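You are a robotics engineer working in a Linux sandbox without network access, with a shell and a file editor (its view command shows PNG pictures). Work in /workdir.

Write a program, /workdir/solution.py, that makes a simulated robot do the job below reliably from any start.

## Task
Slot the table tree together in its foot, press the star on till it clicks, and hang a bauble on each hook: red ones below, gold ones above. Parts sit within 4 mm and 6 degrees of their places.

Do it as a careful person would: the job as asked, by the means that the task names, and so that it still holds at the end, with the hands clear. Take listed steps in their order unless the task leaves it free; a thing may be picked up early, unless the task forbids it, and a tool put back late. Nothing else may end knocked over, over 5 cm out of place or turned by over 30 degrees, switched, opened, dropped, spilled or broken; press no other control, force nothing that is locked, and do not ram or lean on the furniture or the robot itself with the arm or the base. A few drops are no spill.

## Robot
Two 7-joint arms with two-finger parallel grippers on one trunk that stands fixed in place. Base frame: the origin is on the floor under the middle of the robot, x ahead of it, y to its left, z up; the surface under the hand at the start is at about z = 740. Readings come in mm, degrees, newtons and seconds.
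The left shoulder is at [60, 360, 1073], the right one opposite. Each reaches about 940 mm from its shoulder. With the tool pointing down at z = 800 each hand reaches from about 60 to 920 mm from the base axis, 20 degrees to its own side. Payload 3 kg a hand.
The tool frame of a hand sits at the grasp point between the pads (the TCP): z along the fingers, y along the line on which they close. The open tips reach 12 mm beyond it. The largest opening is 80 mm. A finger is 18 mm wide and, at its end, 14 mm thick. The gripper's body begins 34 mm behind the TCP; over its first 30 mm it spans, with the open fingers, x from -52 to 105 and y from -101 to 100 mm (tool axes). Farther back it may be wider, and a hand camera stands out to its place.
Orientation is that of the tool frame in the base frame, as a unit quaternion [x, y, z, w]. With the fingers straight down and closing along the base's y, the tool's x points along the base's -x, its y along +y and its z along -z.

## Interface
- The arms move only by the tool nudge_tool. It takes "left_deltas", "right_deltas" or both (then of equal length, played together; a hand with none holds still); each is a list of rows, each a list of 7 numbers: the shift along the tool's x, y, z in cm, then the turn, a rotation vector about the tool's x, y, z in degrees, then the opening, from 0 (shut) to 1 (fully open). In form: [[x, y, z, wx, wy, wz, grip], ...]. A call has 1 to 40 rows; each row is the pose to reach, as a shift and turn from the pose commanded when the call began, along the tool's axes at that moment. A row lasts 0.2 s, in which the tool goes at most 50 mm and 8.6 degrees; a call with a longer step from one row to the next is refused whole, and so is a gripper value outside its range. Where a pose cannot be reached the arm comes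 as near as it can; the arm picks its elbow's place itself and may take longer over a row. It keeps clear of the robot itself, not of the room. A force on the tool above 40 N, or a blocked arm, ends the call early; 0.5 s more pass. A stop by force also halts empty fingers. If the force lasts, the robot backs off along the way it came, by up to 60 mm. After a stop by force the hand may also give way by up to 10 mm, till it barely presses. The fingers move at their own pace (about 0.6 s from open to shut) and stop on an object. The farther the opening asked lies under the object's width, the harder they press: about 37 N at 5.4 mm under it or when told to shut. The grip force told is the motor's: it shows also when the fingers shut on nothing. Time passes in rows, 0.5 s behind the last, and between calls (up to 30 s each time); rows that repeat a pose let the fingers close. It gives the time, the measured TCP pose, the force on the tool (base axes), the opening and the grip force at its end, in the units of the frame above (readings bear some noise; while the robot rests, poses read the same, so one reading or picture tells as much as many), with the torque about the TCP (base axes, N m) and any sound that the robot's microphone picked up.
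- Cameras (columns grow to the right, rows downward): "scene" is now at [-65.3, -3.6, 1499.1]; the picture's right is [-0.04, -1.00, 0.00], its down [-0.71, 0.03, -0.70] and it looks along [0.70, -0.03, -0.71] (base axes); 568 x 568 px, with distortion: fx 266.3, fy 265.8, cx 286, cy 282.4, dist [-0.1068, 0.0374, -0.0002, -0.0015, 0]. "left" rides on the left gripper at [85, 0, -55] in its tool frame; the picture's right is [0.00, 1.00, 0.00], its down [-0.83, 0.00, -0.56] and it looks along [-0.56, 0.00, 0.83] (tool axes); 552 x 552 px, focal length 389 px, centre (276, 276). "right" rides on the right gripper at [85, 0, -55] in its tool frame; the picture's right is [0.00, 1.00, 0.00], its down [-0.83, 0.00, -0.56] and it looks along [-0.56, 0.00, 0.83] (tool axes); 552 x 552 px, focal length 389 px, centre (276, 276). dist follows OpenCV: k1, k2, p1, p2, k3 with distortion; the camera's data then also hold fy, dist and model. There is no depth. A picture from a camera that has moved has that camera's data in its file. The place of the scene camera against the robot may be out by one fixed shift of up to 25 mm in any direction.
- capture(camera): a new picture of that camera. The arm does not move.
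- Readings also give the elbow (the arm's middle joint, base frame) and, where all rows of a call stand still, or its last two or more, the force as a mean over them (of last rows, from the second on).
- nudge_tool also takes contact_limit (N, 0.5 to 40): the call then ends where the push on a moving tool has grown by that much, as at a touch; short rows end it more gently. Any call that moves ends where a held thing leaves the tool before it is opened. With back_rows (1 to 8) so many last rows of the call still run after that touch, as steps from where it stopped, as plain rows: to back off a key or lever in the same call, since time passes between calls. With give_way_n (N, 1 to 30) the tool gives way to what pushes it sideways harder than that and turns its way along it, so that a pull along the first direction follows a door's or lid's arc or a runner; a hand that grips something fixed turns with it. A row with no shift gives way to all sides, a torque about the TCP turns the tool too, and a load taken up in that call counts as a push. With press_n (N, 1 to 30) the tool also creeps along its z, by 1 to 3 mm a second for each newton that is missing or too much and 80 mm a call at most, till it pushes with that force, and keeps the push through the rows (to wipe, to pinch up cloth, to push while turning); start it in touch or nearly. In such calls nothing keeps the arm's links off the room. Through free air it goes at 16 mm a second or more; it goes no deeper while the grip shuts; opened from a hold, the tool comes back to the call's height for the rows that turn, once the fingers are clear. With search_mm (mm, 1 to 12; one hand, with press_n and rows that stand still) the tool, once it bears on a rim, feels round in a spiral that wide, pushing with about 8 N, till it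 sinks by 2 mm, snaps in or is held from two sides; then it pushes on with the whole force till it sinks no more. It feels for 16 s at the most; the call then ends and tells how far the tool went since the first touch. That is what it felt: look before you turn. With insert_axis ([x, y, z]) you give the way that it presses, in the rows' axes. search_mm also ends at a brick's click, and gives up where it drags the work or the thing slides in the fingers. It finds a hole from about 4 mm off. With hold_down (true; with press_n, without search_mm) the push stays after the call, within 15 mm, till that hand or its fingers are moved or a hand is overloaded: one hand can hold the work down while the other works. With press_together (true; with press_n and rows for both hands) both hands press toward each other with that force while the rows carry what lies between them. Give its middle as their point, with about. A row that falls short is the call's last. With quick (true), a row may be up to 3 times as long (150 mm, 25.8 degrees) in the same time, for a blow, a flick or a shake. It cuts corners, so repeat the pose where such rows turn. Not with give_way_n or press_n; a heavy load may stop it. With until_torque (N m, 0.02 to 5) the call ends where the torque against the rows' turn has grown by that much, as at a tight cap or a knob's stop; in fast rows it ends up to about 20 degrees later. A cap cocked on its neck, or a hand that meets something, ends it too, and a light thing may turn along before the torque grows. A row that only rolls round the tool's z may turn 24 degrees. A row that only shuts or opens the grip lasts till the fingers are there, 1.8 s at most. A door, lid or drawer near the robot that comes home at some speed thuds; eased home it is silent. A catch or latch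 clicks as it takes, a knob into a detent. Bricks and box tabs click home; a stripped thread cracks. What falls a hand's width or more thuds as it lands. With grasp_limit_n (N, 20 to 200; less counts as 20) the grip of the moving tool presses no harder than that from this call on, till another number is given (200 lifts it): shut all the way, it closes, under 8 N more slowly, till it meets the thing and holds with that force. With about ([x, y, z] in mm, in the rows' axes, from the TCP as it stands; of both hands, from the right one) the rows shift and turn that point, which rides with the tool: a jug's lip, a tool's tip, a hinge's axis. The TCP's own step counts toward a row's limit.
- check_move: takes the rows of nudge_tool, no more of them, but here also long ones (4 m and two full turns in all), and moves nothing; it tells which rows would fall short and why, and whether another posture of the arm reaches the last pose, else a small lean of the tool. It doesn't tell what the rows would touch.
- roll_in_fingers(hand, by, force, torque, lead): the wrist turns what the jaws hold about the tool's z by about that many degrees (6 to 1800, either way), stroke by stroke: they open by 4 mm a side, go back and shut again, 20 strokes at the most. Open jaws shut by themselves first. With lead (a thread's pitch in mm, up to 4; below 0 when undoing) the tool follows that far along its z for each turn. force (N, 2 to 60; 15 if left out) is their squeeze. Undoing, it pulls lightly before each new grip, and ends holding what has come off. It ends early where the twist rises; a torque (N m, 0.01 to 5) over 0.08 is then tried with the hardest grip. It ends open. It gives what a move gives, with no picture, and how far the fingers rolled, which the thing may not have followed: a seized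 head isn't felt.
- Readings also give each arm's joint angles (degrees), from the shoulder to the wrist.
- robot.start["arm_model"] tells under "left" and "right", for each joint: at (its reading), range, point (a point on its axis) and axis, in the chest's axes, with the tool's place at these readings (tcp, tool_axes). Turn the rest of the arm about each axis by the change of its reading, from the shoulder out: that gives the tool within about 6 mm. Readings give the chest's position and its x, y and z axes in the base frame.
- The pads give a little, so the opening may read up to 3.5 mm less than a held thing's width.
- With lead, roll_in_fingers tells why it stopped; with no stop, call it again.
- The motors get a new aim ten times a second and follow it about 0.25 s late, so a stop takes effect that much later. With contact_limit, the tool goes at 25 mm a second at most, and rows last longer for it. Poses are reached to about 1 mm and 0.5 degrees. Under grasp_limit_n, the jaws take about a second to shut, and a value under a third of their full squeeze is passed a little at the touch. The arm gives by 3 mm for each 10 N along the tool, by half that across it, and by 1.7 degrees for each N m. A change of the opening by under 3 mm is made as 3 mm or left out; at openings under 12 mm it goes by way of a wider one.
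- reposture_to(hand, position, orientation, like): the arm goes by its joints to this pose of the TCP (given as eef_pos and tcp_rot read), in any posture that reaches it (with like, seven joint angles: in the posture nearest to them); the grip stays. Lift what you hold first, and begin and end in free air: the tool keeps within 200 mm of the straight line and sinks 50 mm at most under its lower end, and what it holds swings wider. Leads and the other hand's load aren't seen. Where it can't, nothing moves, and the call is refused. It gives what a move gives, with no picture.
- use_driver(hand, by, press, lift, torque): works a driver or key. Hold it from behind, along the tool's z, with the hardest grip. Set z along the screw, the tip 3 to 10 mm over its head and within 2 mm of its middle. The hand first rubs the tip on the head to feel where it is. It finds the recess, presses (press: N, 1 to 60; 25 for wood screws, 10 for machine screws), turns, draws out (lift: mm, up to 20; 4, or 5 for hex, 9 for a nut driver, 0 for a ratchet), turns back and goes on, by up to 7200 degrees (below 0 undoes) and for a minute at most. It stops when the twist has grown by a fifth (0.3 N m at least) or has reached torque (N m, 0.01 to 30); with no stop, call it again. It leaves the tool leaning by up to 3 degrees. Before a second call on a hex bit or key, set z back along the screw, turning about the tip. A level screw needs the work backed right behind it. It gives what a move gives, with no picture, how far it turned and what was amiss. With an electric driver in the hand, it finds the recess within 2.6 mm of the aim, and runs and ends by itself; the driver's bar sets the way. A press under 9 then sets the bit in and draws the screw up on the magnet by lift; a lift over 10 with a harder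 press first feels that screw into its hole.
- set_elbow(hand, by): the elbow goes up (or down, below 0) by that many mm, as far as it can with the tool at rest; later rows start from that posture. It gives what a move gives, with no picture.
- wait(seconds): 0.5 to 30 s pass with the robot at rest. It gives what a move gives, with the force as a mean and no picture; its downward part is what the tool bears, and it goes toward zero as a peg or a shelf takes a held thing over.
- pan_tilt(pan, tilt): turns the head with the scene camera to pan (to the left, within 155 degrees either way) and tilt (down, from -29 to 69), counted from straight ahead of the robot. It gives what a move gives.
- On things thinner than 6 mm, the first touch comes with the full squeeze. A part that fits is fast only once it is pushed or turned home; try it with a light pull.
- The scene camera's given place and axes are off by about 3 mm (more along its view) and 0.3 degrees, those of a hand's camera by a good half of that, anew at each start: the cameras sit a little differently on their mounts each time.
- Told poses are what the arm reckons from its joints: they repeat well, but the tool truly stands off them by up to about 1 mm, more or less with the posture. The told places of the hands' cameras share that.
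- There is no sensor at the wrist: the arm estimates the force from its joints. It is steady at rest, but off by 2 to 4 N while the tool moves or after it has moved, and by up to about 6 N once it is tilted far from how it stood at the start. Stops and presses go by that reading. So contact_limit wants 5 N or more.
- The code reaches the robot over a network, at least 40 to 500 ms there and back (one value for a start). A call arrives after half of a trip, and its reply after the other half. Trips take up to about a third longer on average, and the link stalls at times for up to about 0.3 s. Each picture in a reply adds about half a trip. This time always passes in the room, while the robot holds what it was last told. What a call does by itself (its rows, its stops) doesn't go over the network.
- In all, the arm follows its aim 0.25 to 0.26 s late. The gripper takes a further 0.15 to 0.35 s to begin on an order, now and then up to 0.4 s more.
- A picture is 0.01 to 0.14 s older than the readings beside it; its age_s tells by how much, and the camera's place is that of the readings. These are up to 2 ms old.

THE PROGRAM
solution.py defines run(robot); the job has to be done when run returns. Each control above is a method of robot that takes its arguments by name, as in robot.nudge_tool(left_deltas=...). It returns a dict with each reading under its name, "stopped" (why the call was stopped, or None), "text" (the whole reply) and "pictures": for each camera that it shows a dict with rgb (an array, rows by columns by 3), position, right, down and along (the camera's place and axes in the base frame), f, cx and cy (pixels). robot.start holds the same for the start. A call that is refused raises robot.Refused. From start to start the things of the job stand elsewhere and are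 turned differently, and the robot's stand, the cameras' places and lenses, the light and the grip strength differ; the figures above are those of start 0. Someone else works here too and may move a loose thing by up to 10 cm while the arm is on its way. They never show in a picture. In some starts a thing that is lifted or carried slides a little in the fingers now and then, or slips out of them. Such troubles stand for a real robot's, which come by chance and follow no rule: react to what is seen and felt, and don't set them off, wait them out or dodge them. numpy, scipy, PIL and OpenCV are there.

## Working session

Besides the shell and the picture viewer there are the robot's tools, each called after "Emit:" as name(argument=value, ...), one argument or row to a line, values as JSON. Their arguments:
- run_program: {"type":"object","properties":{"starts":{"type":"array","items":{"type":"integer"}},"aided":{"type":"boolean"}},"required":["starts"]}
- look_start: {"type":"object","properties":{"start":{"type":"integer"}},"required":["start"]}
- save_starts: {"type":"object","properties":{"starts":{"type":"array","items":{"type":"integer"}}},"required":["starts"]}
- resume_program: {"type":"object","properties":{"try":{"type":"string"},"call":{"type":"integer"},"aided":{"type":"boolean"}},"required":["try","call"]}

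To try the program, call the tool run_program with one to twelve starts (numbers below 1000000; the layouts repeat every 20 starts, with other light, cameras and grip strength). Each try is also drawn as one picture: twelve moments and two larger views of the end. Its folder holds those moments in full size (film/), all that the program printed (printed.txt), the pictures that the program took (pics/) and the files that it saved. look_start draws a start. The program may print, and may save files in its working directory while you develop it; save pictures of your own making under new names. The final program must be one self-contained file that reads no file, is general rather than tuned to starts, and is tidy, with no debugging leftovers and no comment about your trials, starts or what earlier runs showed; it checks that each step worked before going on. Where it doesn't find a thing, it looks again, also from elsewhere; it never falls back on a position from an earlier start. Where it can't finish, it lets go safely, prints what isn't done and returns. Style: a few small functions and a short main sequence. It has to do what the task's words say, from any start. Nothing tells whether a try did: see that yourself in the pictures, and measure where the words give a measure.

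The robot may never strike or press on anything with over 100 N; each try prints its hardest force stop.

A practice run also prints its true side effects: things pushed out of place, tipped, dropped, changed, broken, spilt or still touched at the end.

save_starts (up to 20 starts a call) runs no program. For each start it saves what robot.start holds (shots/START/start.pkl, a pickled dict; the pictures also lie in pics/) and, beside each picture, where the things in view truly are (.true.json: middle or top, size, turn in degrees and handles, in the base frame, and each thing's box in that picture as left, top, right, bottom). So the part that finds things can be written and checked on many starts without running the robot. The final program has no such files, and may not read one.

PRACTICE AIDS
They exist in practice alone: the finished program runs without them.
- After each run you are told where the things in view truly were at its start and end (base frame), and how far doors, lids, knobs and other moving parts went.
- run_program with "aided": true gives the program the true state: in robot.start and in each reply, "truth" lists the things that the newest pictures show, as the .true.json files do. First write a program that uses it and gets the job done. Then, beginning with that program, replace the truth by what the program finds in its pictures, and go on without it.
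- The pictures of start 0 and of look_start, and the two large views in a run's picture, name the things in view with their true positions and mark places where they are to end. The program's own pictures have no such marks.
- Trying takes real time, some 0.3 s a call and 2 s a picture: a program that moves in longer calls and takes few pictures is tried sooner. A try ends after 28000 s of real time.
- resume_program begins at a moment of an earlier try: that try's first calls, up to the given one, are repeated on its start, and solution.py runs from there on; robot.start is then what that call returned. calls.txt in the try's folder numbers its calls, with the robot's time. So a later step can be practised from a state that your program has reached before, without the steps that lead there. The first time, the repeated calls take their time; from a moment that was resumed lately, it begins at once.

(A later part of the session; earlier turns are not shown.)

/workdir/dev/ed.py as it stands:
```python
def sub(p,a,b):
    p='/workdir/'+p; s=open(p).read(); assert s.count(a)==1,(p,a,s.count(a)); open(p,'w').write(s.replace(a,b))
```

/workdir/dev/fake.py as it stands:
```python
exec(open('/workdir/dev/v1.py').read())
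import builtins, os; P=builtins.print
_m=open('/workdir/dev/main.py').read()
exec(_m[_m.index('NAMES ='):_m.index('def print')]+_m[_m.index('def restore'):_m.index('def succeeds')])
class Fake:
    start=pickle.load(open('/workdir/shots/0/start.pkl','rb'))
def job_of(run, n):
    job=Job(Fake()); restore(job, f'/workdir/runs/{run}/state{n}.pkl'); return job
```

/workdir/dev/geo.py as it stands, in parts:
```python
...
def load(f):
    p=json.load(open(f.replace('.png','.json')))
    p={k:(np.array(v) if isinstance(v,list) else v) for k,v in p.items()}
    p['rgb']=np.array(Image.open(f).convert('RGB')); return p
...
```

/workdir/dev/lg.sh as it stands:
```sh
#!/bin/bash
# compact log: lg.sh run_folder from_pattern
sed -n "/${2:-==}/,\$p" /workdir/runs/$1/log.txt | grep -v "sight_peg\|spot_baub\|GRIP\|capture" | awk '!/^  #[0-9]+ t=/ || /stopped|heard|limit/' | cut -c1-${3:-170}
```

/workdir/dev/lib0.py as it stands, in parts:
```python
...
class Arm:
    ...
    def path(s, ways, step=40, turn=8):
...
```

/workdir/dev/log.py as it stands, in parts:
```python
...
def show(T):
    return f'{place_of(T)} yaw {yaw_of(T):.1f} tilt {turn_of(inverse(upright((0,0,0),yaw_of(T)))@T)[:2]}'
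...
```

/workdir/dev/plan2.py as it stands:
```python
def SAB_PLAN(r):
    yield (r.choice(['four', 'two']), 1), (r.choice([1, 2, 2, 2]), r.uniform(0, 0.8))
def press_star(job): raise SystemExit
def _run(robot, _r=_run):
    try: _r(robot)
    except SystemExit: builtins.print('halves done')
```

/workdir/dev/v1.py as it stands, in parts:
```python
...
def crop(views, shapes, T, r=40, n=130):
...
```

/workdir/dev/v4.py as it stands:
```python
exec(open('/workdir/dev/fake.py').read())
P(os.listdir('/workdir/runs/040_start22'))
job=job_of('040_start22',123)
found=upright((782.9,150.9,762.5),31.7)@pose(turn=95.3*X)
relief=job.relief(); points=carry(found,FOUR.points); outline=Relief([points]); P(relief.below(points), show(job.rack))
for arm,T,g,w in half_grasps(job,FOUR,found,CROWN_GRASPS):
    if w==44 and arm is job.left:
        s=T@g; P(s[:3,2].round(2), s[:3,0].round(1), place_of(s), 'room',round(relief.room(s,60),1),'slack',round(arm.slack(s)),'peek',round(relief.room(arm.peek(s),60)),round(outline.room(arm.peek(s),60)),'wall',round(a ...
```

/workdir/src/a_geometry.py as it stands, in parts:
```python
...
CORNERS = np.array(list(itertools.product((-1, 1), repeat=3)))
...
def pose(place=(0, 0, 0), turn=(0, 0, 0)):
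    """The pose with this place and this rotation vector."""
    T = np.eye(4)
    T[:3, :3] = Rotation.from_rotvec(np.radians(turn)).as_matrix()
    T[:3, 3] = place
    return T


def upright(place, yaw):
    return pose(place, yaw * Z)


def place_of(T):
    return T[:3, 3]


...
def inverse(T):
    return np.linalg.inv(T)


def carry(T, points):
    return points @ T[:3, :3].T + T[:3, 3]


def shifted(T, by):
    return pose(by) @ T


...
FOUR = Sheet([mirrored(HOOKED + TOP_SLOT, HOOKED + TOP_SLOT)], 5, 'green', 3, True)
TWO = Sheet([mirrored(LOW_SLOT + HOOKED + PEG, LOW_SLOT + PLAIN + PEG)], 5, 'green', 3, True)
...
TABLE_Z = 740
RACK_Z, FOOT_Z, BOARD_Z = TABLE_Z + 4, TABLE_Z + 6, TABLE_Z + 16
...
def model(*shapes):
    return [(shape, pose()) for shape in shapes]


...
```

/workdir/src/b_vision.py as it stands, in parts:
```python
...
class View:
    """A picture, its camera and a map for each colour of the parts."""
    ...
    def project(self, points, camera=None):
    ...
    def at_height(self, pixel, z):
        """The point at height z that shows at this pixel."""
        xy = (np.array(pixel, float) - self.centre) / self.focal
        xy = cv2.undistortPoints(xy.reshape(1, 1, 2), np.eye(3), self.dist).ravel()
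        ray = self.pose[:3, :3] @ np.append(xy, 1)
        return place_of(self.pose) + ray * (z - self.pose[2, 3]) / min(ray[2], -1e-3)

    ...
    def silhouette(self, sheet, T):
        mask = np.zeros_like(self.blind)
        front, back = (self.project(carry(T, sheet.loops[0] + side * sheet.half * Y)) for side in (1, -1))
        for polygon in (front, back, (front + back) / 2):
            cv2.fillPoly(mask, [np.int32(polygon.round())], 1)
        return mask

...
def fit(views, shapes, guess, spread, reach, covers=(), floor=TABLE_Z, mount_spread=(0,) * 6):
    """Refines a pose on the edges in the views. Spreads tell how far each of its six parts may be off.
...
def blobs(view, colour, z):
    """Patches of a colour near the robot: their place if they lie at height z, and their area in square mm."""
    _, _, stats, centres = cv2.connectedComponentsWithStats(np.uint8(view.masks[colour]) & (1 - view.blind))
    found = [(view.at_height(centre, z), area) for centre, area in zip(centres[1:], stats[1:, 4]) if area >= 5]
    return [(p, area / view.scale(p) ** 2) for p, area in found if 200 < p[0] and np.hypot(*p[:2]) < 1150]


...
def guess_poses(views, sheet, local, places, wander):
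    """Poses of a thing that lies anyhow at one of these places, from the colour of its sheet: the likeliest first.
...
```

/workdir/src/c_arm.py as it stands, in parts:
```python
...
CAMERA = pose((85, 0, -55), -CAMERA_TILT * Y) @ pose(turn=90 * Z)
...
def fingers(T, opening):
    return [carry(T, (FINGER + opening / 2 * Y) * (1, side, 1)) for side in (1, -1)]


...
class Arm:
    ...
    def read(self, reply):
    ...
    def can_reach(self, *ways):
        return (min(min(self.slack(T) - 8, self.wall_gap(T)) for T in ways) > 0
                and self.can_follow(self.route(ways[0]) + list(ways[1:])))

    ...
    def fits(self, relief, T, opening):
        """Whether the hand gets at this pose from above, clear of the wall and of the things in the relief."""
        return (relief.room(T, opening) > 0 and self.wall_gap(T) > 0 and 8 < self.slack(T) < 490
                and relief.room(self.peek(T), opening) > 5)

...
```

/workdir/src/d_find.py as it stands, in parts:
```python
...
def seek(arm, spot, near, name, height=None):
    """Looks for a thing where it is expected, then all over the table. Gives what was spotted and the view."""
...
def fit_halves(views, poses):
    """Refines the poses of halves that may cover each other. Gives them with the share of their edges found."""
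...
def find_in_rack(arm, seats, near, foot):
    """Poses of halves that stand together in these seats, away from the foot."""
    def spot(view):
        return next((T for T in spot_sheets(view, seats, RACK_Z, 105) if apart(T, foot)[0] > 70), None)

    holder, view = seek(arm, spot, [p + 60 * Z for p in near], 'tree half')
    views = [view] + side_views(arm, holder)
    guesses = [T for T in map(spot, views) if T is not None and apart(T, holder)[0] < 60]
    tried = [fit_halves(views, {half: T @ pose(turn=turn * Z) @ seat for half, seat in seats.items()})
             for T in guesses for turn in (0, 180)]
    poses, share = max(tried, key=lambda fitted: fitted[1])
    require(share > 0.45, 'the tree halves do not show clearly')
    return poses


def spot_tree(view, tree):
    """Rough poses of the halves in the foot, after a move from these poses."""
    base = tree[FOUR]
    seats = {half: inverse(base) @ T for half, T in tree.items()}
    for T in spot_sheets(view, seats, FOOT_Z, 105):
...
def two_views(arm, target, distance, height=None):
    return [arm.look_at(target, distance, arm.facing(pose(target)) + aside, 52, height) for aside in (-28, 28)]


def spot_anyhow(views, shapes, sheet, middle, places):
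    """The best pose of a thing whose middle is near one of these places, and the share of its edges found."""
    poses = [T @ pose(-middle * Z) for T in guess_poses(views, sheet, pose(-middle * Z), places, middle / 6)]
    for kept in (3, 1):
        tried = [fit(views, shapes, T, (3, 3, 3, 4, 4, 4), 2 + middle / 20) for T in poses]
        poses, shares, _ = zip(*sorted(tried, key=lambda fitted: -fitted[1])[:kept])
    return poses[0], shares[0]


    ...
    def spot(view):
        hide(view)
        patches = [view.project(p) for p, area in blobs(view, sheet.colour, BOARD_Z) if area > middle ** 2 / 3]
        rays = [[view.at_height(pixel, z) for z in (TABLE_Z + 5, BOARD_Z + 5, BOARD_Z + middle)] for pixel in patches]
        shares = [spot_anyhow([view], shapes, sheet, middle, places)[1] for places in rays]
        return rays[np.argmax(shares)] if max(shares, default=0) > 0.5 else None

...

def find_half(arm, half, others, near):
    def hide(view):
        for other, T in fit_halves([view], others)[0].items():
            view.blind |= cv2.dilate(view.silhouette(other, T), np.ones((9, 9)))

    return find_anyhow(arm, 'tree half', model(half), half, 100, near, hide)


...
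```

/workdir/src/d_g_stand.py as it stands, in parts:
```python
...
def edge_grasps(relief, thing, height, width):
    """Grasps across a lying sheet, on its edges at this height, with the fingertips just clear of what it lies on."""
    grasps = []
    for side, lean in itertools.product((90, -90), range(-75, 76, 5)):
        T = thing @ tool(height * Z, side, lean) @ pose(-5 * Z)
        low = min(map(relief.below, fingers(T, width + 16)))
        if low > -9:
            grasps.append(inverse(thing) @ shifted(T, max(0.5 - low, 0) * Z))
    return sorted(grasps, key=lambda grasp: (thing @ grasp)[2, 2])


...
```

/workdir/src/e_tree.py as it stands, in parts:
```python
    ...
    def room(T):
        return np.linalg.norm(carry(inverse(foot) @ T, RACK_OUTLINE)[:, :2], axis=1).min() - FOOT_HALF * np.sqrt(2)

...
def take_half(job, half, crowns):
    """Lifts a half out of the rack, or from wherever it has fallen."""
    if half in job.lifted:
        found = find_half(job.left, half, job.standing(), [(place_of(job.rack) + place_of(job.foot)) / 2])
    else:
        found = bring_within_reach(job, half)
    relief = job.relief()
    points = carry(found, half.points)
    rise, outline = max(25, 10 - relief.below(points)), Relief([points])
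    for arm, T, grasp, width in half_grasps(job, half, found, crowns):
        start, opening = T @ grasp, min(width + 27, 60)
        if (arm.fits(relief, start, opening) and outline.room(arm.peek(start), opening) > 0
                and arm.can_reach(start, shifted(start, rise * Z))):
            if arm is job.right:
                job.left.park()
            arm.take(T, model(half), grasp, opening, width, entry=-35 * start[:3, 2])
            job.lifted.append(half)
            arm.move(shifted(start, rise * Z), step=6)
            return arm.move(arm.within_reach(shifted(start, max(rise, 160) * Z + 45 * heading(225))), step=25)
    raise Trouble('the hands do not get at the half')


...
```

```bash
cd /workdir && cat > /tmp/e.py <<'EOF'
exec(open('/workdir/dev/ed.py').read())
sub('src/d_g_stand.py','range(-75, 76, 5)','range(-135, 136, 5)')
sub('src/d_find.py','''    poses = [T @ pose(-middle * Z) for T in guess_poses(views, sheet, pose(-middle * Z), places, middle / 6)]
    for kept in (3, 1):
        tried = [fit(views, shapes, T, (3, 3, 3, 4, 4, 4), 2 + middle / 20) for T in poses]
''','''    poses = [T @ pose(-middle * Z) for T in guess_poses(views, sheet, pose(-middle * Z), places, middle / 6)]
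    for kept, flips in ((3, [0]), (1, [0, 180])):
        tried = [fit(views, shapes, T @ pose(turn=flip * Z), (3, 3, 3, 4, 4, 4), 2 + middle / 20)
                 for T in poses for flip in flips]
''')
s=open('src/d_find.py').read()
a=s.index("    def spot(view):\n        hide(view)")
b=s.index("def find_half")
s=s[:a]+'''    def spot(view):
        hide(view)
        patches = [view.project(p) for p, area in blobs(view, sheet.colour, BOARD_Z) if area > 300]
        rays = [[view.at_height(pixel, z) for z in (TABLE_Z + 5, BOARD_Z + 5, BOARD_Z + middle)] for pixel in patches]
        if not rays:
            return None
        places = max(rays, key=lambda places: spot_anyhow([view], shapes, sheet, middle, places)[1])
        views = two_views(arm, np.mean(places, axis=0), 120 + 2.7 * middle)
        for other in views:
            hide(other)
        T, share = spot_anyhow([view] + views, shapes, sheet, middle, places)
        return T if share > 0.5 else None

    return seek(arm, spot, near, name)[0]


'''+s[b:]
open('src/d_find.py','w').write(s)
EOF
python /tmp/e.py; ls runs/040_start20/pics runs/040_start24/pics runs/040_start26/pics runs/040_start27/pics | grep -v json | tr '\n' ' '; for s in 20 26 27; do grep -n "capture\|spot_anyhow\|DROP" runs/040_start$s/log.txt | sed -n '/DROP/,$p' | cut -c1-100 | head -24; done; cat dev/geo.py | head -20
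```

```text
runs/040_start20/pics: 000_left.png 000_right.png 000_scene.png 006_scene.png 009_right.png 013_right.png 017_right.png 020_right.png 024_right.png 028_right.png 031_right.png 038_left.png 041_left.png 045_left.png 049_left.png 052_left.png 056_left.png 060_left.png 065_left.png 077_right.png 081_left.png 093_left.png 096_left.png 108_left.png 111_left.png 115_left.png 120_left.png 146_left.png 149_left.png 152_left.png 156_left.png 159_left.png 163_left.png 211_right.png 215_left.png 229_left.png 233_left.png  runs/040_start24/pics: 000_left.png 000_right.png 000_scene.png 005_scene.png 008_right.png 012_right.png 015_right.png 019_right.png 022_right.png 026_right.png 029_right.png 036_left.png 039_left.png 043_left.png 046_left.png 050_left.png 053_left.png 057_left.png 061_left.png 074_right.png 078_left.png 090_left.png 093_left.png 105_left.png 109_left.png 112_left.png 117_left.png 142_left.png 145_left.png 148_left.png 152_left.png 155_left.png 158_left.png 175_left.png 179_left.png 182_left.png 185_left.png 189_left.png 192_left.png 209_left.png 212_left.png 215_left.png 218_left.png 222_left.png 225_left.png  runs/040_start26/pics: 000_left.png 000_right.png 000_scene.png 005_scene.png 008_right.png 012_right.png 015_right.png 019_right.png 022_right.png 026_right.png 029_right.png 036_left.png 039_left.png 043_left.png 046_left.png 050_left.png 053_left.png 057_left.png 061_left.png 074_right.png 078_left.png 090_left.png 093_left.png 105_left.png 109_left.png 112_left.png 117_left.png 142_left.png 145_left.png 148_left.png 152_left.png 155_left.png 158_left.png 176_left.png 179_left.png 182_left.png 185_left.png 189_left.png 192_left.png 195_left.png 200_left.png 247_right.png 251_left.png 270_left.png 273_left.png  runs/040_start27/pics: 000_left.png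 000_right.png 000_scene.png 006_scene.png 009_right.png 013_right.png 017_right.png 020_right.png 024_right.png 028_right.png 031_right.png 038_left.png 041_left.png 045_left.png 049_left.png 052_left.png 056_left.png 060_left.png 065_left.png 077_left.png 080_left.png 084_left.png 089_left.png 135_right.png 138_left.png 149_left.png 152_left.png 163_left.png 166_left.png 170_left.png 177_left.png 202_left.png 205_left.png 208_left.png 211_left.png 214_left.png 219_left.png 235_left.png 239_left.png 242_left.png 245_left.png 248_left.png 252_left.png 292_right.png 296_left.png 310_left.png 313_left.png 105:DROP: slot_half call 103 from [770.9 253.8 881.7]
117:  #120 capture {'camera': 'left'}
119:  spot_anyhow 0.31 [984.1 322.8 768.3] yaw -66.7 tilt [65.4 -5.8]
121:  #123 capture {'camera': 'left'}
123:  spot_anyhow 0.21 [984.3 310.7 766.7] yaw 104.6 tilt [-63.3  -4.9]
125:  #126 capture {'camera': 'left'}
127:  spot_anyhow 0.72 [781.4 259.5 756.9] yaw 50.0 tilt [9.8 8.9]
129:  #129 capture {'camera': 'left'}
131:  #132 capture {'camera': 'left'}
134:  spot_anyhow 0.72 [781.4 259.8 756.1] yaw 50.0 tilt [10.1  9. ]
136:  #136 capture {'camera': 'left'}
165:  #178 capture {'camera': 'right'}
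176:  #181 capture {'camera': 'left'}
188:  #194 capture {'camera': 'left'}
190:  #197 capture {'camera': 'left'}
100:DROP: slot_half call 102 from [844.6 207.  768.6]
112:  #119 capture {'camera': 'left'}
115:  #122 capture {'camera': 'left'}
118:  #125 capture {'camera': 'left'}
120:  spot_anyhow 0.28 [860.9 203.9 763.2] yaw -162.0 tilt [ 9.8 18.2]
122:  #128 capture {'camera': 'left'}
125:  #131 capture {'camera': 'left'}
127:  spot_anyhow 0.28 [934.8 197.9 767.2] yaw 83.7 tilt [ 92.4 -21.7]
129:  #134 capture {'camera': 'left'}
139:  #149 capture {'camera': 'left'}
142:  #152 capture {'camera': 'left'}
145:  #155 capture {'camera': 'left'}
147:  spot_anyhow 0.29 [762.4 231.  796.7] yaw -59.5 tilt [-37.7  51.9]
149:  #158 capture {'camera': 'left'}
152:  #161 capture {'camera': 'left'}
154:  spot_anyhow 0.52 [759.4 224.1 793.9] yaw -36.2 tilt [-20.5  49.9]
156:  #164 capture {'camera': 'left'}
158:  #167 capture {'camera': 'left'}
161:  spot_anyhow 0.68 [845.1 207.7 743.1] yaw 15.2 tilt [-0.2 -0.1]
163:  #171 capture {'camera': 'left'}
192:  #213 capture {'camera': 'right'}
203:  #216 capture {'camera': 'left'}
219:  #233 capture {'camera': 'left'}
221:  #236 capture {'camera': 'left'}
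148:DROP: slot_half call 152 from [880.2 145.3 882.3]
160:  #169 capture {'camera': 'left'}
163:  #172 capture {'camera': 'left'}
166:  #175 capture {'camera': 'left'}
168:  spot_anyhow 0.66 [900.4 149.  746.1] yaw 22.7 tilt [1.6 1.9]
170:  #178 capture {'camera': 'left'}
172:  #181 capture {'camera': 'left'}
175:  spot_anyhow 0.72 [887.6 153.7 757.8] yaw 23.9 tilt [-0.  -0.1]
177:  #185 capture {'camera': 'left'}
187:  #200 capture {'camera': 'left'}
190:  #203 capture {'camera': 'left'}
193:  #206 capture {'camera': 'left'}
195:  spot_anyhow 0.73 [896.3 150.6 750.5] yaw -157.2 tilt [-0.9 -1.1]
197:  #209 capture {'camera': 'left'}
199:  #212 capture {'camera': 'left'}
202:  spot_anyhow 0.85 [887.5 154.  757.6] yaw -156.1 tilt [0.1 0.1]
204:  #216 capture {'camera': 'left'}
232:  #252 capture {'camera': 'right'}
243:  #255 capture {'camera': 'left'}
255:  #268 capture {'camera': 'left'}
257:  #271 capture {'camera': 'left'}
import numpy as np, cv2, json, pickle
from PIL import Image
import sys; sys.path.insert(0,'/workdir/dev')
from lib0 import *
def load(f):
    p=json.load(open(f.replace('.png','.json')))
    p={k:(np.array(v) if isinstance(v,list) else v) for k,v in p.items()}
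    p['rgb']=np.array(Image.open(f).convert('RGB')); return p
def proj(p,X):
    d=np.asarray(X,float)-p['position']
    z=d@p['along']; x=d@p['right']/z; y=d@p['down']/z
    if 'dist' in p:
        k1,k2,p1,p2,k3=p['dist']; r=x*x+y*y; g=1+k1*r+k2*r*r+k3*r**3
        x,y=x*g+2*p1*x*y+p2*(r+2*x*x), y*g+p1*(r+2*y*y)+2*p2*x*y
    return np.stack([p['cx']+p['f']*x,p['cy']+p.get('fy',p['f'])*y],-1)
def rect(p,o,u,v,ur,vr,s=5,grid=10,off=-0.5):
    U,V=np.meshgrid(np.arange(ur[0]*s,ur[1]*s)/s,np.arange(vr[1]*s,vr[0]*s,-1)/s)
    X=np.asarray(o,float)+U[...,None]*np.asarray(u)+V[...,None]*np.asarray(v)
    m=(proj(p,X)+off).astype(np.float32)
    im=cv2.remap(p['rgb'],m[...,0],m[...,1],cv2.INTER_CUBIC)
```

```bash
cd /workdir && grep -n capture runs/040_start20/calls.txt | sed -n 15,40p; grep -c capture runs/040_start20/log.txt runs/040_start20/calls.txt; head -c 600 runs/040_start20/pics/108_left.json
```

```text
49:49 71.3 s capture
53:53 78.4 s capture
63:63 100.1 s capture
66:66 104.6 s capture
75:75 124.5 s capture
78:78 128.8 s capture
88:88 143.7 s capture
91:91 147.3 s capture
94:94 151.5 s capture
98:98 157.0 s capture
120:120 198.7 s capture
123:123 202.6 s capture
126:126 206.4 s capture
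129:129 210.3 s capture
132:132 214.3 s capture
136:136 220.8 s capture
178:178 319.5 s capture
181:181 324.0 s capture
194:194 360.9 s capture
197:197 365.1 s capture
runs/040_start20/log.txt:34
runs/040_start20/calls.txt:34
{"position": [599.3, 301.3, 1088.6], "right": [0.1095, 0.994, -0.0033], "down": [0.8161, -0.088, 0.5711], "along": [0.5673, -0.0652, -0.8209], "f": 388.9, "cx": 276.0, "cy": 276.0, "age_s": 0.017}
```

```bash
cd /workdir && cat >> dev/fake.py <<'EOF'
def views_at(run, calls, job):
    caps = [int(l.split()[0]) for l in open(f'/workdir/runs/{run}/calls.txt') if 'capture' in l]
    pics = sorted(f for f in glob.glob(f'/workdir/runs/{run}/pics/*.png') if not os.path.basename(f).startswith('000'))
    out = []
    for c in calls:
        f = pics[caps.index(c)]; arm = job.right if 'right' in f else job.left
        v = View(load(f), arm.mount)
        T = v.told @ inverse(CAMERA)
        for points in fingers(T, 80): v.hide((points[:, None] + 2 * CORNERS).reshape(-1, 3))
        out.append(v)
    return out
def last_job(run):
    return job_of(run, max(int(f.split('state')[-1][:-4]) for f in glob.glob(f'/workdir/runs/{run}/state*.pkl')))
EOF
cat > dev/v5.py <<'EOF'
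exec(open('/workdir/dev/fake.py').read())
import time
for run,calls,c in (('040_start20',(126,129,132),(781,260)),('040_start26',(161,164,167),(845,207)),('040_start27',(175,178,181),(887,153)),('040_start27',(206,209,212),(887,153))):
    job=last_job(run); views=views_at(run,calls,job)
    for v in views:
        for other,T in fit_halves([v], {FOUR: job.tree[FOUR]})[0].items(): v.blind |= cv2.dilate(v.silhouette(other, T), np.ones((9, 9)))
    view=views[0]
    patches = [view.project(p) for p, area in blobs(view, 'green', BOARD_Z) if area > 300]
    rays = [[view.at_height(pixel, z) for z in (TABLE_Z + 5, BOARD_Z + 5, BOARD_Z + 100)] for pixel in patches]
    t=time.time()
    places = max(rays, key=lambda places: spot_anyhow([view], model(TWO), TWO, 100, places)[1])
    T,s=spot_anyhow(views, model(TWO), TWO, 100, places)
    T2,s2,_=fit(views,model(TWO),T@pose(turn=180*Z),(3,3,3,4,4,4),7)
    P(run,len(rays),show(T),s,'flip',s2,time.time()-t)
EOF
python dev/v5.py | grep -v "^  "
```

```text
040_start20 1 [781.4 259.8 756.1] yaw -130.1 tilt [-10.  -9.] 0.8349007314524556 flip 0.7147335423197492 1.608649730682373
040_start26 1 [845.1 207.8 743. ] yaw -164.8 tilt [0.2 0.1] 0.7829293993677555 flip 0.6845425867507886 1.5863237380981445
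040_start27 1 [887.6 153.7 757.8] yaw -156.2 tilt [0.  0.1] 0.8385579937304075 flip 0.7241379310344828 1.5165507793426514
040_start27 1 [887.5 154.  757.6] yaw -156.1 tilt [0.1 0.1] 0.85423197492163 flip 0.7398119122257053 1.5320379734039307
```

```bash
cd /workdir && sed -n 175,180p runs/040_start27/log.txt | cut -c1-220; ls runs/040_start27/*.jpg; python - <<'EOF'
exec(open('/workdir/dev/fake.py').read())
job=last_job('040_start27'); v=views_at('040_start27',[185],job)[0]
T=upright((887.6,153.7,757.8),23.9)
P(carry(inverse(T),place_of(v.pose)))
cv2.imwrite('/workdir/pics/tmp.png', crop([v],model(TWO),T@pose(100*Z)@pose(-100*Z),300,552))
cv2.imwrite('/workdir/pics/tmp.png', v.rgb[...,::-1])
EOF
```

```text
  spot_anyhow 0.72 [887.6 153.7 757.8] yaw 23.9 tilt [-0.  -0.1]
  #184 t=342.4 l 25  p=[848.6, 125.7, 984.8] F=[-1.9, -0.4, 2.6] w=32.2 q=[30, 54, -16, 56, -17, 60, -107] 
  #185 capture {'camera': 'left'}
  fit18 take green n=1 share=0.00 [887.6 153.7 757.8] yaw 23.9 tilt [-0.  -0.1]
slot_half: it is no longer where it was seen
  #187 t=346.5 l 4  p=[848.5, 125.6, 984.9] F=[-1.8, -0.3, 2.4] w=32.2 q=[30, 54, -16, 56, -17, 60, -107] 
runs/040_start27/fit11.jpg
runs/040_start27/fit12.jpg
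runs/040_start27/fit13.jpg
runs/040_start27/fit14.jpg
runs/040_start27/fit15.jpg
runs/040_start27/fit17.jpg
runs/040_start27/fit18.jpg
runs/040_start27/fit21.jpg
runs/040_start27/fit22.jpg
runs/040_start27/fit24.jpg
runs/040_start27/fit25.jpg
runs/040_start27/fit26.jpg
runs/040_start27/fit27.jpg
runs/040_start27/fit28.jpg
runs/040_start27/fit8.jpg
[ -4.6   3.8 317.5]
```

View /workdir/pics/tmp.png

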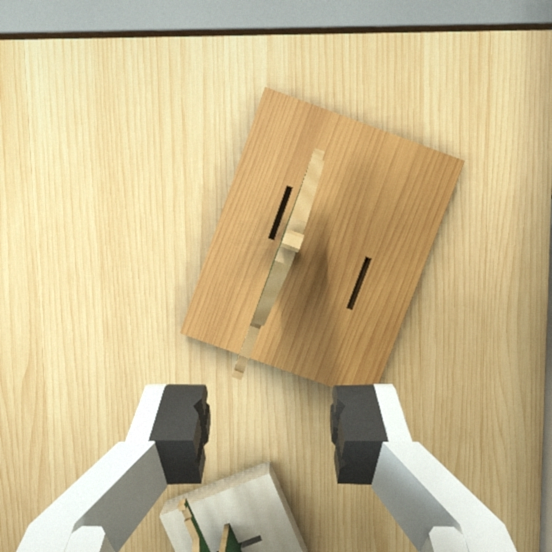

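```bash
cd /workdir && cat > /tmp/e.py <<'EOF'
exec(open('/workdir/dev/ed.py').read())
sub('src/e_tree.py','''        start, opening = T @ grasp, min(width + 27, 60)
        if (arm.fits(relief, start, opening) and outline.room(arm.peek(start), opening) > 0
                and arm.can_reach(start, shifted(start, rise * Z))):
''','''        start, opening = T @ grasp, min(width + 27, 60)
        peek = arm.peek(start)
        face_shows = abs((inverse(T) @ peek @ CAMERA)[1, 3]) > 25
        if (face_shows and arm.fits(relief, start, opening) and outline.room(peek, opening) > 0
                and arm.can_reach(start, shifted(start, rise * Z))):
''')
EOF
python /tmp/e.py; python dev/v4.py | cut -c1-200 | head -12; python build.py dev/log.py dev/main.py dev/plan2.py dev/sab.py
```

```text
['log.txt', 'film', 'state123.pkl', 'state0.pkl', 'calls.txt', 'solution.py', 'printed.txt', 'state40.pkl', 'pics', 'film.png']
2.9540207401213365 [782.1 217.4 744.7] yaw -148.6 tilt [0. 0.]
[-0.  0. -1.] [ 0.5 -0.9 -0. ] [808.  110.2 763.1] room 11.0 slack 10 peek 54 49 wall 139
[-0.  0. -1.] [-0.5  0.9  0. ] [808.  110.2 763.1] room 11.0 slack 10 peek 54 49 wall 192
[ 0.  -0.1 -1. ] [ 0.5 -0.8  0.1] [807.8 110.6 763. ] room 10.4 slack 23 peek 53 48 wall 144
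[ 0.  -0.1 -1. ] [-0.5  0.8 -0.1] [807.8 110.6 763. ] room 10.4 slack 23 peek 53 48 wall 196
[-0.1  0.1 -1. ] [ 0.5 -0.8 -0.1] [808.3 109.8 763. ] room 10.3 slack -4 peek 61 55 wall 132
[-0.1  0.1 -1. ] [-0.5  0.8  0.1] [808.3 109.8 763. ] room 10.3 slack -4 peek 61 55 wall 170
[ 0.1 -0.1 -1. ] [ 0.5 -0.8  0.2] [807.6 111.  763. ] room 9.6 slack 35 peek 52 46 wall 150
[ 0.1 -0.1 -1. ] [-0.5  0.8 -0.2] [807.6 111.  763. ] room 9.6 slack 35 peek 52 46 wall 201
[-0.1  0.1 -1. ] [ 0.5 -0.8 -0.2] [808.5 109.5 763. ] room 9.6 slack -18 peek 67 61 wall 126
[-0.1  0.1 -1. ] [-0.5  0.8  0.2] [808.5 109.5 763. ] room 9.6 slack -18 peek 67 61 wall 147
```

Emit:
run_program(
  starts=[20,21,22,24,25,26,28,29],
  aided=true,
)

```text
start 20: the program ran to its end; ended at 293 s after 166 calls; force stops 0; side effects: none; picture: runs/041_start20/film.png
truly, at the start (base frame, mm): tree foot middle [730.0, -47.0, 750.0], turned -164.0 degrees; four-hook tree half middle [837.0, 201.0, 844.0], turned -131.0 degrees; two-hook tree half middle [791.0, 270.0, 850.0], turned -131.0 degrees; hanging bauble middle [489.0, -112.0, 776.0], turned -122.0 degrees; hanging bauble middle [508.0, -194.0, 776.0], turned -122.0 degrees; hanging bauble middle [457.0, -162.0, 776.0], turned -122.0 degrees; hanging bauble middle [540.0, -143.0, 776.0], turned -122.0 degrees; hanging bauble middle [426.0, -213.0, 776.0], turned -122.0 degrees; hanging bauble middle [477.0, -245.0, 776.0], turned -122.0 degrees; tree star middle [559.0, -226.0, 785.0], turned 148.0 degrees; bauble board middle [508.0, -194.0, 751.0], turned -122.0 degrees; tree board middle [818.0, 240.0, 748.0], turned -131.0 degrees
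truly, at the end (base frame, mm): tree foot middle [730.0, -47.0, 750.0], turned -164.0 degrees; four-hook tree half middle [730.0, -48.0, 846.0], turned -164.0 degrees; two-hook tree half middle [728.0, -37.0, 852.0], turned 106.0 degrees; hanging bauble middle [489.0, -112.0, 776.0], turned -122.0 degrees; hanging bauble middle [508.0, -194.0, 776.0], turned -122.0 degrees; hanging bauble middle [457.0, -162.0, 776.0], turned -122.0 degrees; hanging bauble middle [540.0, -143.0, 776.0], turned -122.0 degrees; hanging bauble middle [426.0, -213.0, 776.0], turned -122.0 degrees; hanging bauble middle [477.0, -245.0, 776.0], turned -122.0 degrees; tree star middle [559.0, -226.0, 785.0], turned 148.0 degrees; bauble board middle [508.0, -194.0, 751.0], turned -122.0 degrees
DROP: slot_half call 103 from [765.8 244.9 904.6]
slot_half: the held thing left the tool
halves done

start 21: the program ran to its end; ended at 367 s after 228 calls; force stops 0; side effects: none; picture: runs/041_start21/film.png
truly, at the start (base frame, mm): tree foot middle [702.0, 13.0, 750.0], turned -148.0 degrees; four-hook tree half middle [923.0, 104.0, 844.0], turned -153.0 degrees; two-hook tree half middle [905.0, 185.0, 850.0], turned -153.0 degrees; hanging bauble middle [460.0, -58.0, 776.0], turned -99.0 degrees; hanging bauble middle [510.0, -126.0, 776.0], turned -99.0 degrees; hanging bauble middle [451.0, -117.0, 776.0], turned -99.0 degrees; hanging bauble middle [520.0, -67.0, 776.0], turned -99.0 degrees; hanging bauble middle [442.0, -176.0, 776.0], turned -99.0 degrees; hanging bauble middle [501.0, -185.0, 776.0], turned -99.0 degrees; tree star middle [570.0, -135.0, 785.0], turned 171.0 degrees; bauble board middle [510.0, -126.0, 751.0], turned -99.0 degrees
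truly, at the end (base frame, mm): tree foot middle [702.0, 13.0, 750.0], turned -148.0 degrees; four-hook tree half middle [701.0, 13.0, 846.0], turned -148.0 degrees; two-hook tree half middle [696.0, 23.0, 852.0], turned 122.0 degrees; hanging bauble middle [460.0, -58.0, 776.0], turned -99.0 degrees; hanging bauble middle [510.0, -126.0, 776.0], turned -99.0 degrees; hanging bauble middle [451.0, -117.0, 776.0], turned -99.0 degrees; hanging bauble middle [520.0, -67.0, 776.0], turned -99.0 degrees; hanging bauble middle [442.0, -176.0, 776.0], turned -99.0 degrees; hanging bauble middle [501.0, -185.0, 776.0], turned -99.0 degrees; tree star middle [570.0, -135.0, 785.0], turned 171.0 degrees; bauble board middle [510.0, -126.0, 751.0], turned -99.0 degrees
DROP: slot_half call 158 from [921.6 190.2 759.1]
slot_half: the held thing left the tool
halves done

start 22: the program ran to its end; ended at 272 s after 166 calls; force stops 0; side effects: none; picture: runs/041_start22/film.png
truly, at the start (base frame, mm): tree foot middle [706.0, 0.0, 750.0], turned -141.0 degrees; four-hook tree half middle [789.0, 175.0, 844.0], turned -149.0 degrees; two-hook tree half middle [766.0, 254.0, 850.0], turned -149.0 degrees; hanging bauble middle [485.0, -49.0, 776.0], turned -129.0 degrees; hanging bauble middle [493.0, -134.0, 776.0], turned -129.0 degrees; hanging bauble middle [447.0, -96.0, 776.0], turned -129.0 degrees; hanging bauble middle [531.0, -88.0, 776.0], turned -129.0 degrees; hanging bauble middle [408.0, -142.0, 776.0], turned -129.0 degrees; hanging bauble middle [455.0, -180.0, 776.0], turned -129.0 degrees; tree star middle [539.0, -172.0, 785.0], turned 141.0 degrees; bauble board middle [493.0, -134.0, 751.0], turned -129.0 degrees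; tree board middle [782.0, 217.0, 748.0], turned -149.0 degrees
truly, at the end (base frame, mm): tree foot middle [707.0, -1.0, 750.0], turned -141.0 degrees; four-hook tree half middle [707.0, 0.0, 846.0], turned -141.0 degrees; two-hook tree half middle [700.0, 8.0, 852.0], turned 130.0 degrees; hanging bauble middle [485.0, -49.0, 776.0], turned -129.0 degrees; hanging bauble middle [493.0, -134.0, 776.0], turned -129.0 degrees; hanging bauble middle [447.0, -96.0, 776.0], turned -129.0 degrees; hanging bauble middle [531.0, -88.0, 776.0], turned -129.0 degrees; hanging bauble middle [408.0, -142.0, 776.0], turned -129.0 degrees; hanging bauble middle [455.0, -180.0, 776.0], turned -129.0 degrees; tree star middle [539.0, -172.0, 785.0], turned 141.0 degrees; bauble board middle [493.0, -134.0, 751.0], turned -129.0 degrees
DROP: slot_half call 58 from [757.4 143.5 904.2]
slot_half: the held thing left the tool
halves done

start 24: the program ran to its end; ended at 325 s after 226 calls; force stops 0; side effects: none; picture: runs/041_start24/film.png
truly, at the start (base frame, mm): tree foot middle [722.0, 8.0, 750.0], turned -146.0 degrees; four-hook tree half middle [858.0, 118.0, 844.0], turned -167.0 degrees; two-hook tree half middle [861.0, 201.0, 850.0], turned -167.0 degrees; hanging bauble middle [605.0, -95.0, 776.0], turned -154.0 degrees; hanging bauble middle [577.0, -175.0, 776.0], turned -154.0 degrees; hanging bauble middle [551.0, -121.0, 776.0], turned -154.0 degrees; hanging bauble middle [631.0, -149.0, 776.0], turned -154.0 degrees; hanging bauble middle [497.0, -147.0, 776.0], turned -154.0 degrees; hanging bauble middle [523.0, -201.0, 776.0], turned -154.0 degrees; tree star middle [604.0, -229.0, 785.0], turned 116.0 degrees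; bauble board middle [577.0, -175.0, 751.0], turned -154.0 degrees
truly, at the end (base frame, mm): tree foot middle [722.0, 8.0, 750.0], turned -146.0 degrees; four-hook tree half middle [721.0, 8.0, 846.0], turned -146.0 degrees; two-hook tree half middle [715.0, 18.0, 852.0], turned 123.0 degrees; hanging bauble middle [605.0, -95.0, 776.0], turned -154.0 degrees; hanging bauble middle [577.0, -175.0, 776.0], turned -154.0 degrees; hanging bauble middle [551.0, -121.0, 776.0], turned -154.0 degrees; hanging bauble middle [631.0, -149.0, 776.0], turned -154.0 degrees; hanging bauble middle [497.0, -147.0, 776.0], turned -154.0 degrees; hanging bauble middle [523.0, -201.0, 776.0], turned -154.0 degrees; tree star middle [604.0, -229.0, 785.0], turned 116.0 degrees; bauble board middle [577.0, -175.0, 751.0], turned -154.0 degrees
DROP: slot_half call 57 from [858.4 119.  769.5]
slot_half: the held thing left the tool
slot_half: the tree half is nowhere to be seen
slot_half: it is no longer where it was seen
halves done

start 25: the program ran to its end; ended at 238 s after 168 calls; force stops 0; side effects: none; picture: runs/041_start25/film.png
truly, at the start (base frame, mm): tree foot middle [700.0, 18.0, 750.0], turned -148.0 degrees; four-hook tree half middle [871.0, 138.0, 844.0], turned -164.0 degrees; two-hook tree half middle [869.0, 220.0, 850.0], turned -164.0 degrees; hanging bauble middle [501.0, -26.0, 776.0], turned -150.0 degrees; hanging bauble middle [479.0, -108.0, 776.0], turned -150.0 degrees; hanging bauble middle [449.0, -56.0, 776.0], turned -150.0 degrees; hanging bauble middle [531.0, -79.0, 776.0], turned -150.0 degrees; hanging bauble middle [397.0, -86.0, 776.0], turned -150.0 degrees; hanging bauble middle [426.0, -138.0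, 776.0], turned -150.0 degrees; tree star middle [508.0, -160.0, 785.0], turned 120.0 degrees; bauble board middle [479.0, -108.0, 751.0], turned -150.0 degrees; tree board middle [875.0, 180.0, 748.0], turned -164.0 degrees
truly, at the end (base frame, mm): tree foot middle [699.0, 18.0, 750.0], turned -148.0 degrees; four-hook tree half middle [699.0, 18.0, 846.0], turned -148.0 degrees; two-hook tree half middle [694.0, 28.0, 852.0], turned 121.0 degrees; hanging bauble middle [501.0, -26.0, 776.0], turned -150.0 degrees; hanging bauble middle [479.0, -108.0, 776.0], turned -150.0 degrees; hanging bauble middle [449.0, -56.0, 776.0], turned -150.0 degrees; hanging bauble middle [531.0, -79.0, 776.0], turned -150.0 degrees; hanging bauble middle [397.0, -86.0, 776.0], turned -150.0 degrees; hanging bauble middle [426.0, -138.0, 776.0], turned -150.0 degrees; tree star middle [508.0, -160.0, 785.0], turned 120.0 degrees; bauble board middle [479.0, -108.0, 751.0], turned -150.0 degrees
DROP: slot_half call 58 from [850.8 116.6 860.1]
slot_half: the held thing left the tool
halves done

start 26: the program ran to its end; ended at 240 s after 169 calls; force stops 0; side effects: none; picture: runs/041_start26/film.png
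truly, at the start (base frame, mm): tree foot middle [709.0, -24.0, 750.0], turned -155.0 degrees; four-hook tree half middle [835.0, 122.0, 844.0], turned -165.0 degrees; two-hook tree half middle [835.0, 205.0, 850.0], turned -165.0 degrees; hanging bauble middle [515.0, -54.0, 776.0], turned -120.0 degrees; hanging bauble middle [538.0, -136.0, 776.0], turned -120.0 degrees; hanging bauble middle [486.0, -107.0, 776.0], turned -120.0 degrees; hanging bauble middle [567.0, -84.0, 776.0], turned -120.0 degrees; hanging bauble middle [456.0, -159.0, 776.0], turned -120.0 degrees; hanging bauble middle [508.0, -188.0, 776.0], turned -120.0 degrees; tree star middle [590.0, -166.0, 785.0], turned 150.0 degrees; bauble board middle [538.0, -136.0, 751.0], turned -120.0 degrees; tree board middle [840.0, 165.0, 748.0], turned -165.0 degrees
truly, at the end (base frame, mm): tree foot middle [709.0, -24.0, 750.0], turned -155.0 degrees; four-hook tree half middle [709.0, -24.0, 846.0], turned -155.0 degrees; two-hook tree half middle [704.0, -14.0, 852.0], turned 115.0 degrees; hanging bauble middle [515.0, -54.0, 776.0], turned -120.0 degrees; hanging bauble middle [538.0, -136.0, 776.0], turned -120.0 degrees; hanging bauble middle [486.0, -107.0, 776.0], turned -120.0 degrees; hanging bauble middle [567.0, -84.0, 776.0], turned -120.0 degrees; hanging bauble middle [456.0, -159.0, 776.0], turned -120.0 degrees; hanging bauble middle [508.0, -188.0, 776.0], turned -120.0 degrees; tree star middle [590.0, -166.0, 785.0], turned 150.0 degrees; bauble board middle [538.0, -136.0, 751.0], turned -120.0 degrees
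DROP: slot_half call 103 from [829.1 191.5 837. ]
slot_half: the held thing left the tool
halves done

start 28: the program ran to its end; ended at 187 s after 141 calls; force stops 0; side effects: none; picture: runs/041_start28/film.png
truly, at the start (base frame, mm): tree foot middle [713.0, -28.0, 750.0], turned -129.0 degrees; four-hook tree half middle [886.0, 95.0, 844.0], turned -146.0 degrees; two-hook tree half middle [859.0, 173.0, 850.0], turned -146.0 degrees; hanging bauble middle [422.0, -13.0, 776.0], turned -133.0 degrees; hanging bauble middle [426.0, -98.0, 776.0], turned -133.0 degrees; hanging bauble middle [382.0, -57.0, 776.0], turned -133.0 degrees; hanging bauble middle [466.0, -54.0, 776.0], turned -133.0 degrees; hanging bauble middle [341.0, -101.0, 776.0], turned -133.0 degrees; hanging bauble middle [385.0, -142.0, 776.0], turned -133.0 degrees; tree star middle [470.0, -138.0, 785.0], turned 137.0 degrees; bauble board middle [426.0, -98.0, 751.0], turned -133.0 degrees
truly, at the end (base frame, mm): tree foot middle [713.0, -28.0, 750.0], turned -129.0 degrees; four-hook tree half middle [746.0, -114.0, 758.0], turned 86.0 degrees; two-hook tree half middle [859.0, 173.0, 850.0], turned -146.0 degrees; hanging bauble middle [422.0, -13.0, 776.0], turned -133.0 degrees; hanging bauble middle [426.0, -98.0, 776.0], turned -133.0 degrees; hanging bauble middle [382.0, -57.0, 776.0], turned -133.0 degrees; hanging bauble middle [466.0, -54.0, 776.0], turned -133.0 degrees; hanging bauble middle [341.0, -101.0, 776.0], turned -133.0 degrees; hanging bauble middle [385.0, -142.0, 776.0], turned -133.0 degrees; tree star middle [470.0, -138.0, 785.0], turned 137.0 degrees; bauble board middle [426.0, -98.0, 751.0], turned -133.0 degrees
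DROP: slot_half call 58 from [844.6  70.9 905.8]
slot_half: the held thing left the tool
slot_half: the hands do not get at the half
slot_half: the hands do not get at the half
slot_half: the hands do not get at the half
Not done: stand the four-hook half in the foot, slot the two-hook half in, press the star on, hang a red baubl

start 29: the program ran to its end; ended at 214 s after 144 calls; force stops 0; side effects: none; picture: runs/041_start29/film.png
truly, at the start (base frame, mm): tree foot middle [733.0, 24.0, 750.0], turned -152.0 degrees; four-hook tree half middle [926.0, 101.0, 844.0], turned -127.0 degrees; two-hook tree half middle [875.0, 166.0, 850.0], turned -127.0 degrees; hanging bauble middle [506.0, -48.0, 776.0], turned -141.0 degrees; hanging bauble middle [497.0, -133.0, 776.0], turned -141.0 degrees; hanging bauble middle [459.0, -86.0, 776.0], turned -141.0 degrees; hanging bauble middle [544.0, -95.0, 776.0], turned -141.0 degrees; hanging bauble middle [412.0, -123.0, 776.0], turned -141.0 degrees; hanging bauble middle [450.0, -170.0, 776.0], turned -141.0 degrees; tree star middle [534.0, -180.0, 785.0], turned 129.0 degrees; bauble board middle [497.0, -133.0, 751.0], turned -141.0 degrees
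truly, at the end (base frame, mm): tree foot middle [733.0, 24.0, 750.0], turned -152.0 degrees; four-hook tree half middle [942.0, 50.0, 755.0], turned -134.0 degrees; two-hook tree half middle [873.0, 194.0, 850.0], turned -147.0 degrees; hanging bauble middle [506.0, -48.0, 776.0], turned -141.0 degrees; hanging bauble middle [497.0, -133.0, 776.0], turned -141.0 degrees; hanging bauble middle [459.0, -86.0, 776.0], turned -141.0 degrees; hanging bauble middle [544.0, -95.0, 776.0], turned -141.0 degrees; hanging bauble middle [412.0, -123.0, 776.0], turned -141.0 degrees; hanging bauble middle [450.0, -170.0, 776.0], turned -141.0 degrees; tree star middle [534.0, -180.0, 785.0], turned 129.0 degrees; bauble board middle [497.0, -133.0, 751.0], turned -141.0 degrees
DROP: slot_half call 77 from [879.7 101.5 837. ]
slot_half: the held thing left the tool
slot_half: the hands do not get at the half
slot_half: the hands do not get at the half
slot_half: the hands do not get at the half
Not done: stand the four-hook half in the foot, slot the two-hook half in, press the star on, hang a red baubl
```

```bash
cd /workdir && for s in 24 28 29; do echo "--- $s"; dev/lg.sh 041_start$s DROP 130 | grep -v "fit_halves\|check" | head -22; done; ls runs/041_start28/film; python - <<'EOF'
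import cv2,glob,numpy as np
ims=[]
for s in (28,29):
    f=sorted(glob.glob(f'/workdir/runs/041_start{s}/pics/*left.png'))
    ims+=[cv2.resize(cv2.imread(x),(400,400)) for x in f[-3:]]
cv2.imwrite('/workdir/pics/tmp.png',np.vstack([np.hstack(ims[:3]),np.hstack(ims[3:])]))
EOF
```

```text
--- 24
DROP: slot_half call 57 from [858.4 119.  769.5]
slot_half: the held thing left the tool
  #69 reposture left 90.3 [41.6, -0.2, -3.4, 117.5, 0.0, 62.9, 18.0] None
  spot_anyhow 0.16 [824.8  84.9 870.2] yaw 3.5 tilt [-96.1  22.7]
  spot_anyhow 0.27 [871.7 133.  753.9] yaw -164.4 tilt [19.4  9.8]
slot_half: the tree half is nowhere to be seen
  #105 reposture left 137.0 [45.5, -0.2, -7.2, 117.3, 0.1, 62.9, 18.5] None
  spot_anyhow 0.25 [959.9 185.7 785.3] yaw 95.4 tilt [-60.2  -2.1]
  spot_anyhow 0.52 [863.4 119.1 748.3] yaw -166.9 tilt [26.9 -0.6]
  fit6 take green n=1 share=0.04 [863.4 119.1 748.3] yaw -166.9 tilt [26.9 -0.6]
slot_half: it is no longer where it was seen
  #130 reposture left 170.2 [21.7, -0.1, 16.6, 117.3, 0.2, 63.0, 18.4] None
  spot_anyhow 0.24 [903.8 171.7 811.7] yaw 118.2 tilt [-50.   31.2]
  spot_anyhow 0.69 [858.3 117.8 755.9] yaw -166.9 tilt [26.3  0.5]
  fit7 take green n=1 share=0.75 [858.2 118.1 755.4] yaw -166.9 tilt [26.3  0.5]
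  #147 t=193.1 l 9 {'contact_limit': 10} p=[820.7, 189.2, 912.7] F=[0.9, -1.8, 2.0] w=31.6 q=[9, 41, 8, 97, 31, 4, 3] 
  fit8 <genexpr> green n=1 share=0.96 [584.3  88.6 968.6] yaw 150.1 tilt [ -0.2 -15.2]
  fit9 <genexpr> green n=1 share=0.08 [616.4  70.3 972.2] yaw 149.8 tilt [-0.2 -4. ]
  fit10 <genexpr> green n=1 share=0.08 [563.3 100.3 982.8] yaw 149.9 tilt [ -0.2 -24.4]
  fit11 <genexpr> green n=1 share=0.96 [584.3  88.6 968.6] yaw 150.1 tilt [ -0.2 -15.2]
  fit12 <genexpr> green n=1 share=0.09 [614.4  70.9 952.8] yaw 149.8 tilt [-0.2 -3.6]
  fit13 <genexpr> green n=1 share=0.96 [584.2  88.6 968.6] yaw 150.1 tilt [ -0.1 -15.2]
--- 28
DROP: slot_half call 58 from [844.6  70.9 905.8]
  #59 t=76.0 l 3  p=[805.8, 44.7, 1065.3] F=[0.5, 1.2, 0.4] w=13.9 q=[36, 45, -14, 59, -18, 63, 68] heard: thud
slot_half: the held thing left the tool
  #70 reposture left 93.4 [51.2, -0.1, -12.9, 117.2, -0.1, 63.1, 18.7] None
  spot_anyhow 0.97 [ 845.4 -119.1  746.6] yaw -93.7 tilt [82.4  6.3]
  spot_anyhow 0.89 [ 845.4 -119.7  745.8] yaw 86.3 tilt [-82.4  -6.3]
slot_half: the hands do not get at the half
  #96 reposture left 127.9 [64.0, -0.1, -25.6, 117.2, -0.2, 63.2, 18.4] None
  spot_anyhow 0.93 [ 845.4 -119.6  746. ] yaw -93.7 tilt [82.4  6.3]
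  spot_anyhow 0.87 [ 845.2 -119.3  746.2] yaw -93.7 tilt [82.4  6.3]
slot_half: the hands do not get at the half
  #123 reposture left 164.0 [79.8, -0.2, -41.5, 117.3, 0.1, 62.9, 18.0] None
  spot_anyhow 0.95 [ 845.  -119.2  746.3] yaw -93.7 tilt [82.4  6.3]
  spot_anyhow 0.88 [ 845.3 -119.7  745.8] yaw -93.7 tilt [82.4  6.3]
slot_half: the hands do not get at the half
== clear_hands [] call 139 t 177.6
Not done: stand the four-hook half in the foot, slot the two-hook half in, press the star on, hang a red bauble on the far side, h
--- 29
DROP: slot_half call 77 from [879.7 101.5 837. ]
slot_half: the held thing left the tool
  #89 reposture left 124.5 [14.6, -0.1, 23.7, 117.3, 0.2, 63.0, 18.5] None
  spot_anyhow 0.69 [870.7 117.9 765.7] yaw -133.8 tilt [-96.7   1. ]
  spot_anyhow 0.68 [870.4 117.8 766. ] yaw -133.8 tilt [-96.8   1.1]
slot_half: the hands do not get at the half
  #110 reposture left 158.3 [27.3, -0.2, 11.0, 117.5, -0.1, 62.8, 18.4] None
  spot_anyhow 0.61 [857.  119.6 778.9] yaw -132.7 tilt [-98.3   1.8]
  spot_anyhow 0.67 [870.8 117.6 765.7] yaw 46.2 tilt [96.8 -1.2]
slot_half: the hands do not get at the half
  #131 reposture left 191.7 [37.8, -0.2, 0.5, 117.5, 0.1, 62.8, 18.3] None
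  spot_anyhow 0.69 [868.1 118.8 768. ] yaw -133.7 tilt [-96.9   1.1]
  spot_anyhow 0.68 [870.6 117.7 765.9] yaw 46.2 tilt [96.9 -1.1]
slot_half: the hands do not get at the half
== clear_hands [] call 142 t 205.2
Not done: stand the four-hook half in the foot, slot the two-hook half in, press the star on, hang a red bauble on the far side, h
00_0s.png
01_12s.png
02_31s.png
03_45s.png
04_65s.png
05_78s.png
06_97s.png
07_108s.png
08_128s.png
09_143s.png
10_171s.png
11_187s.png
```

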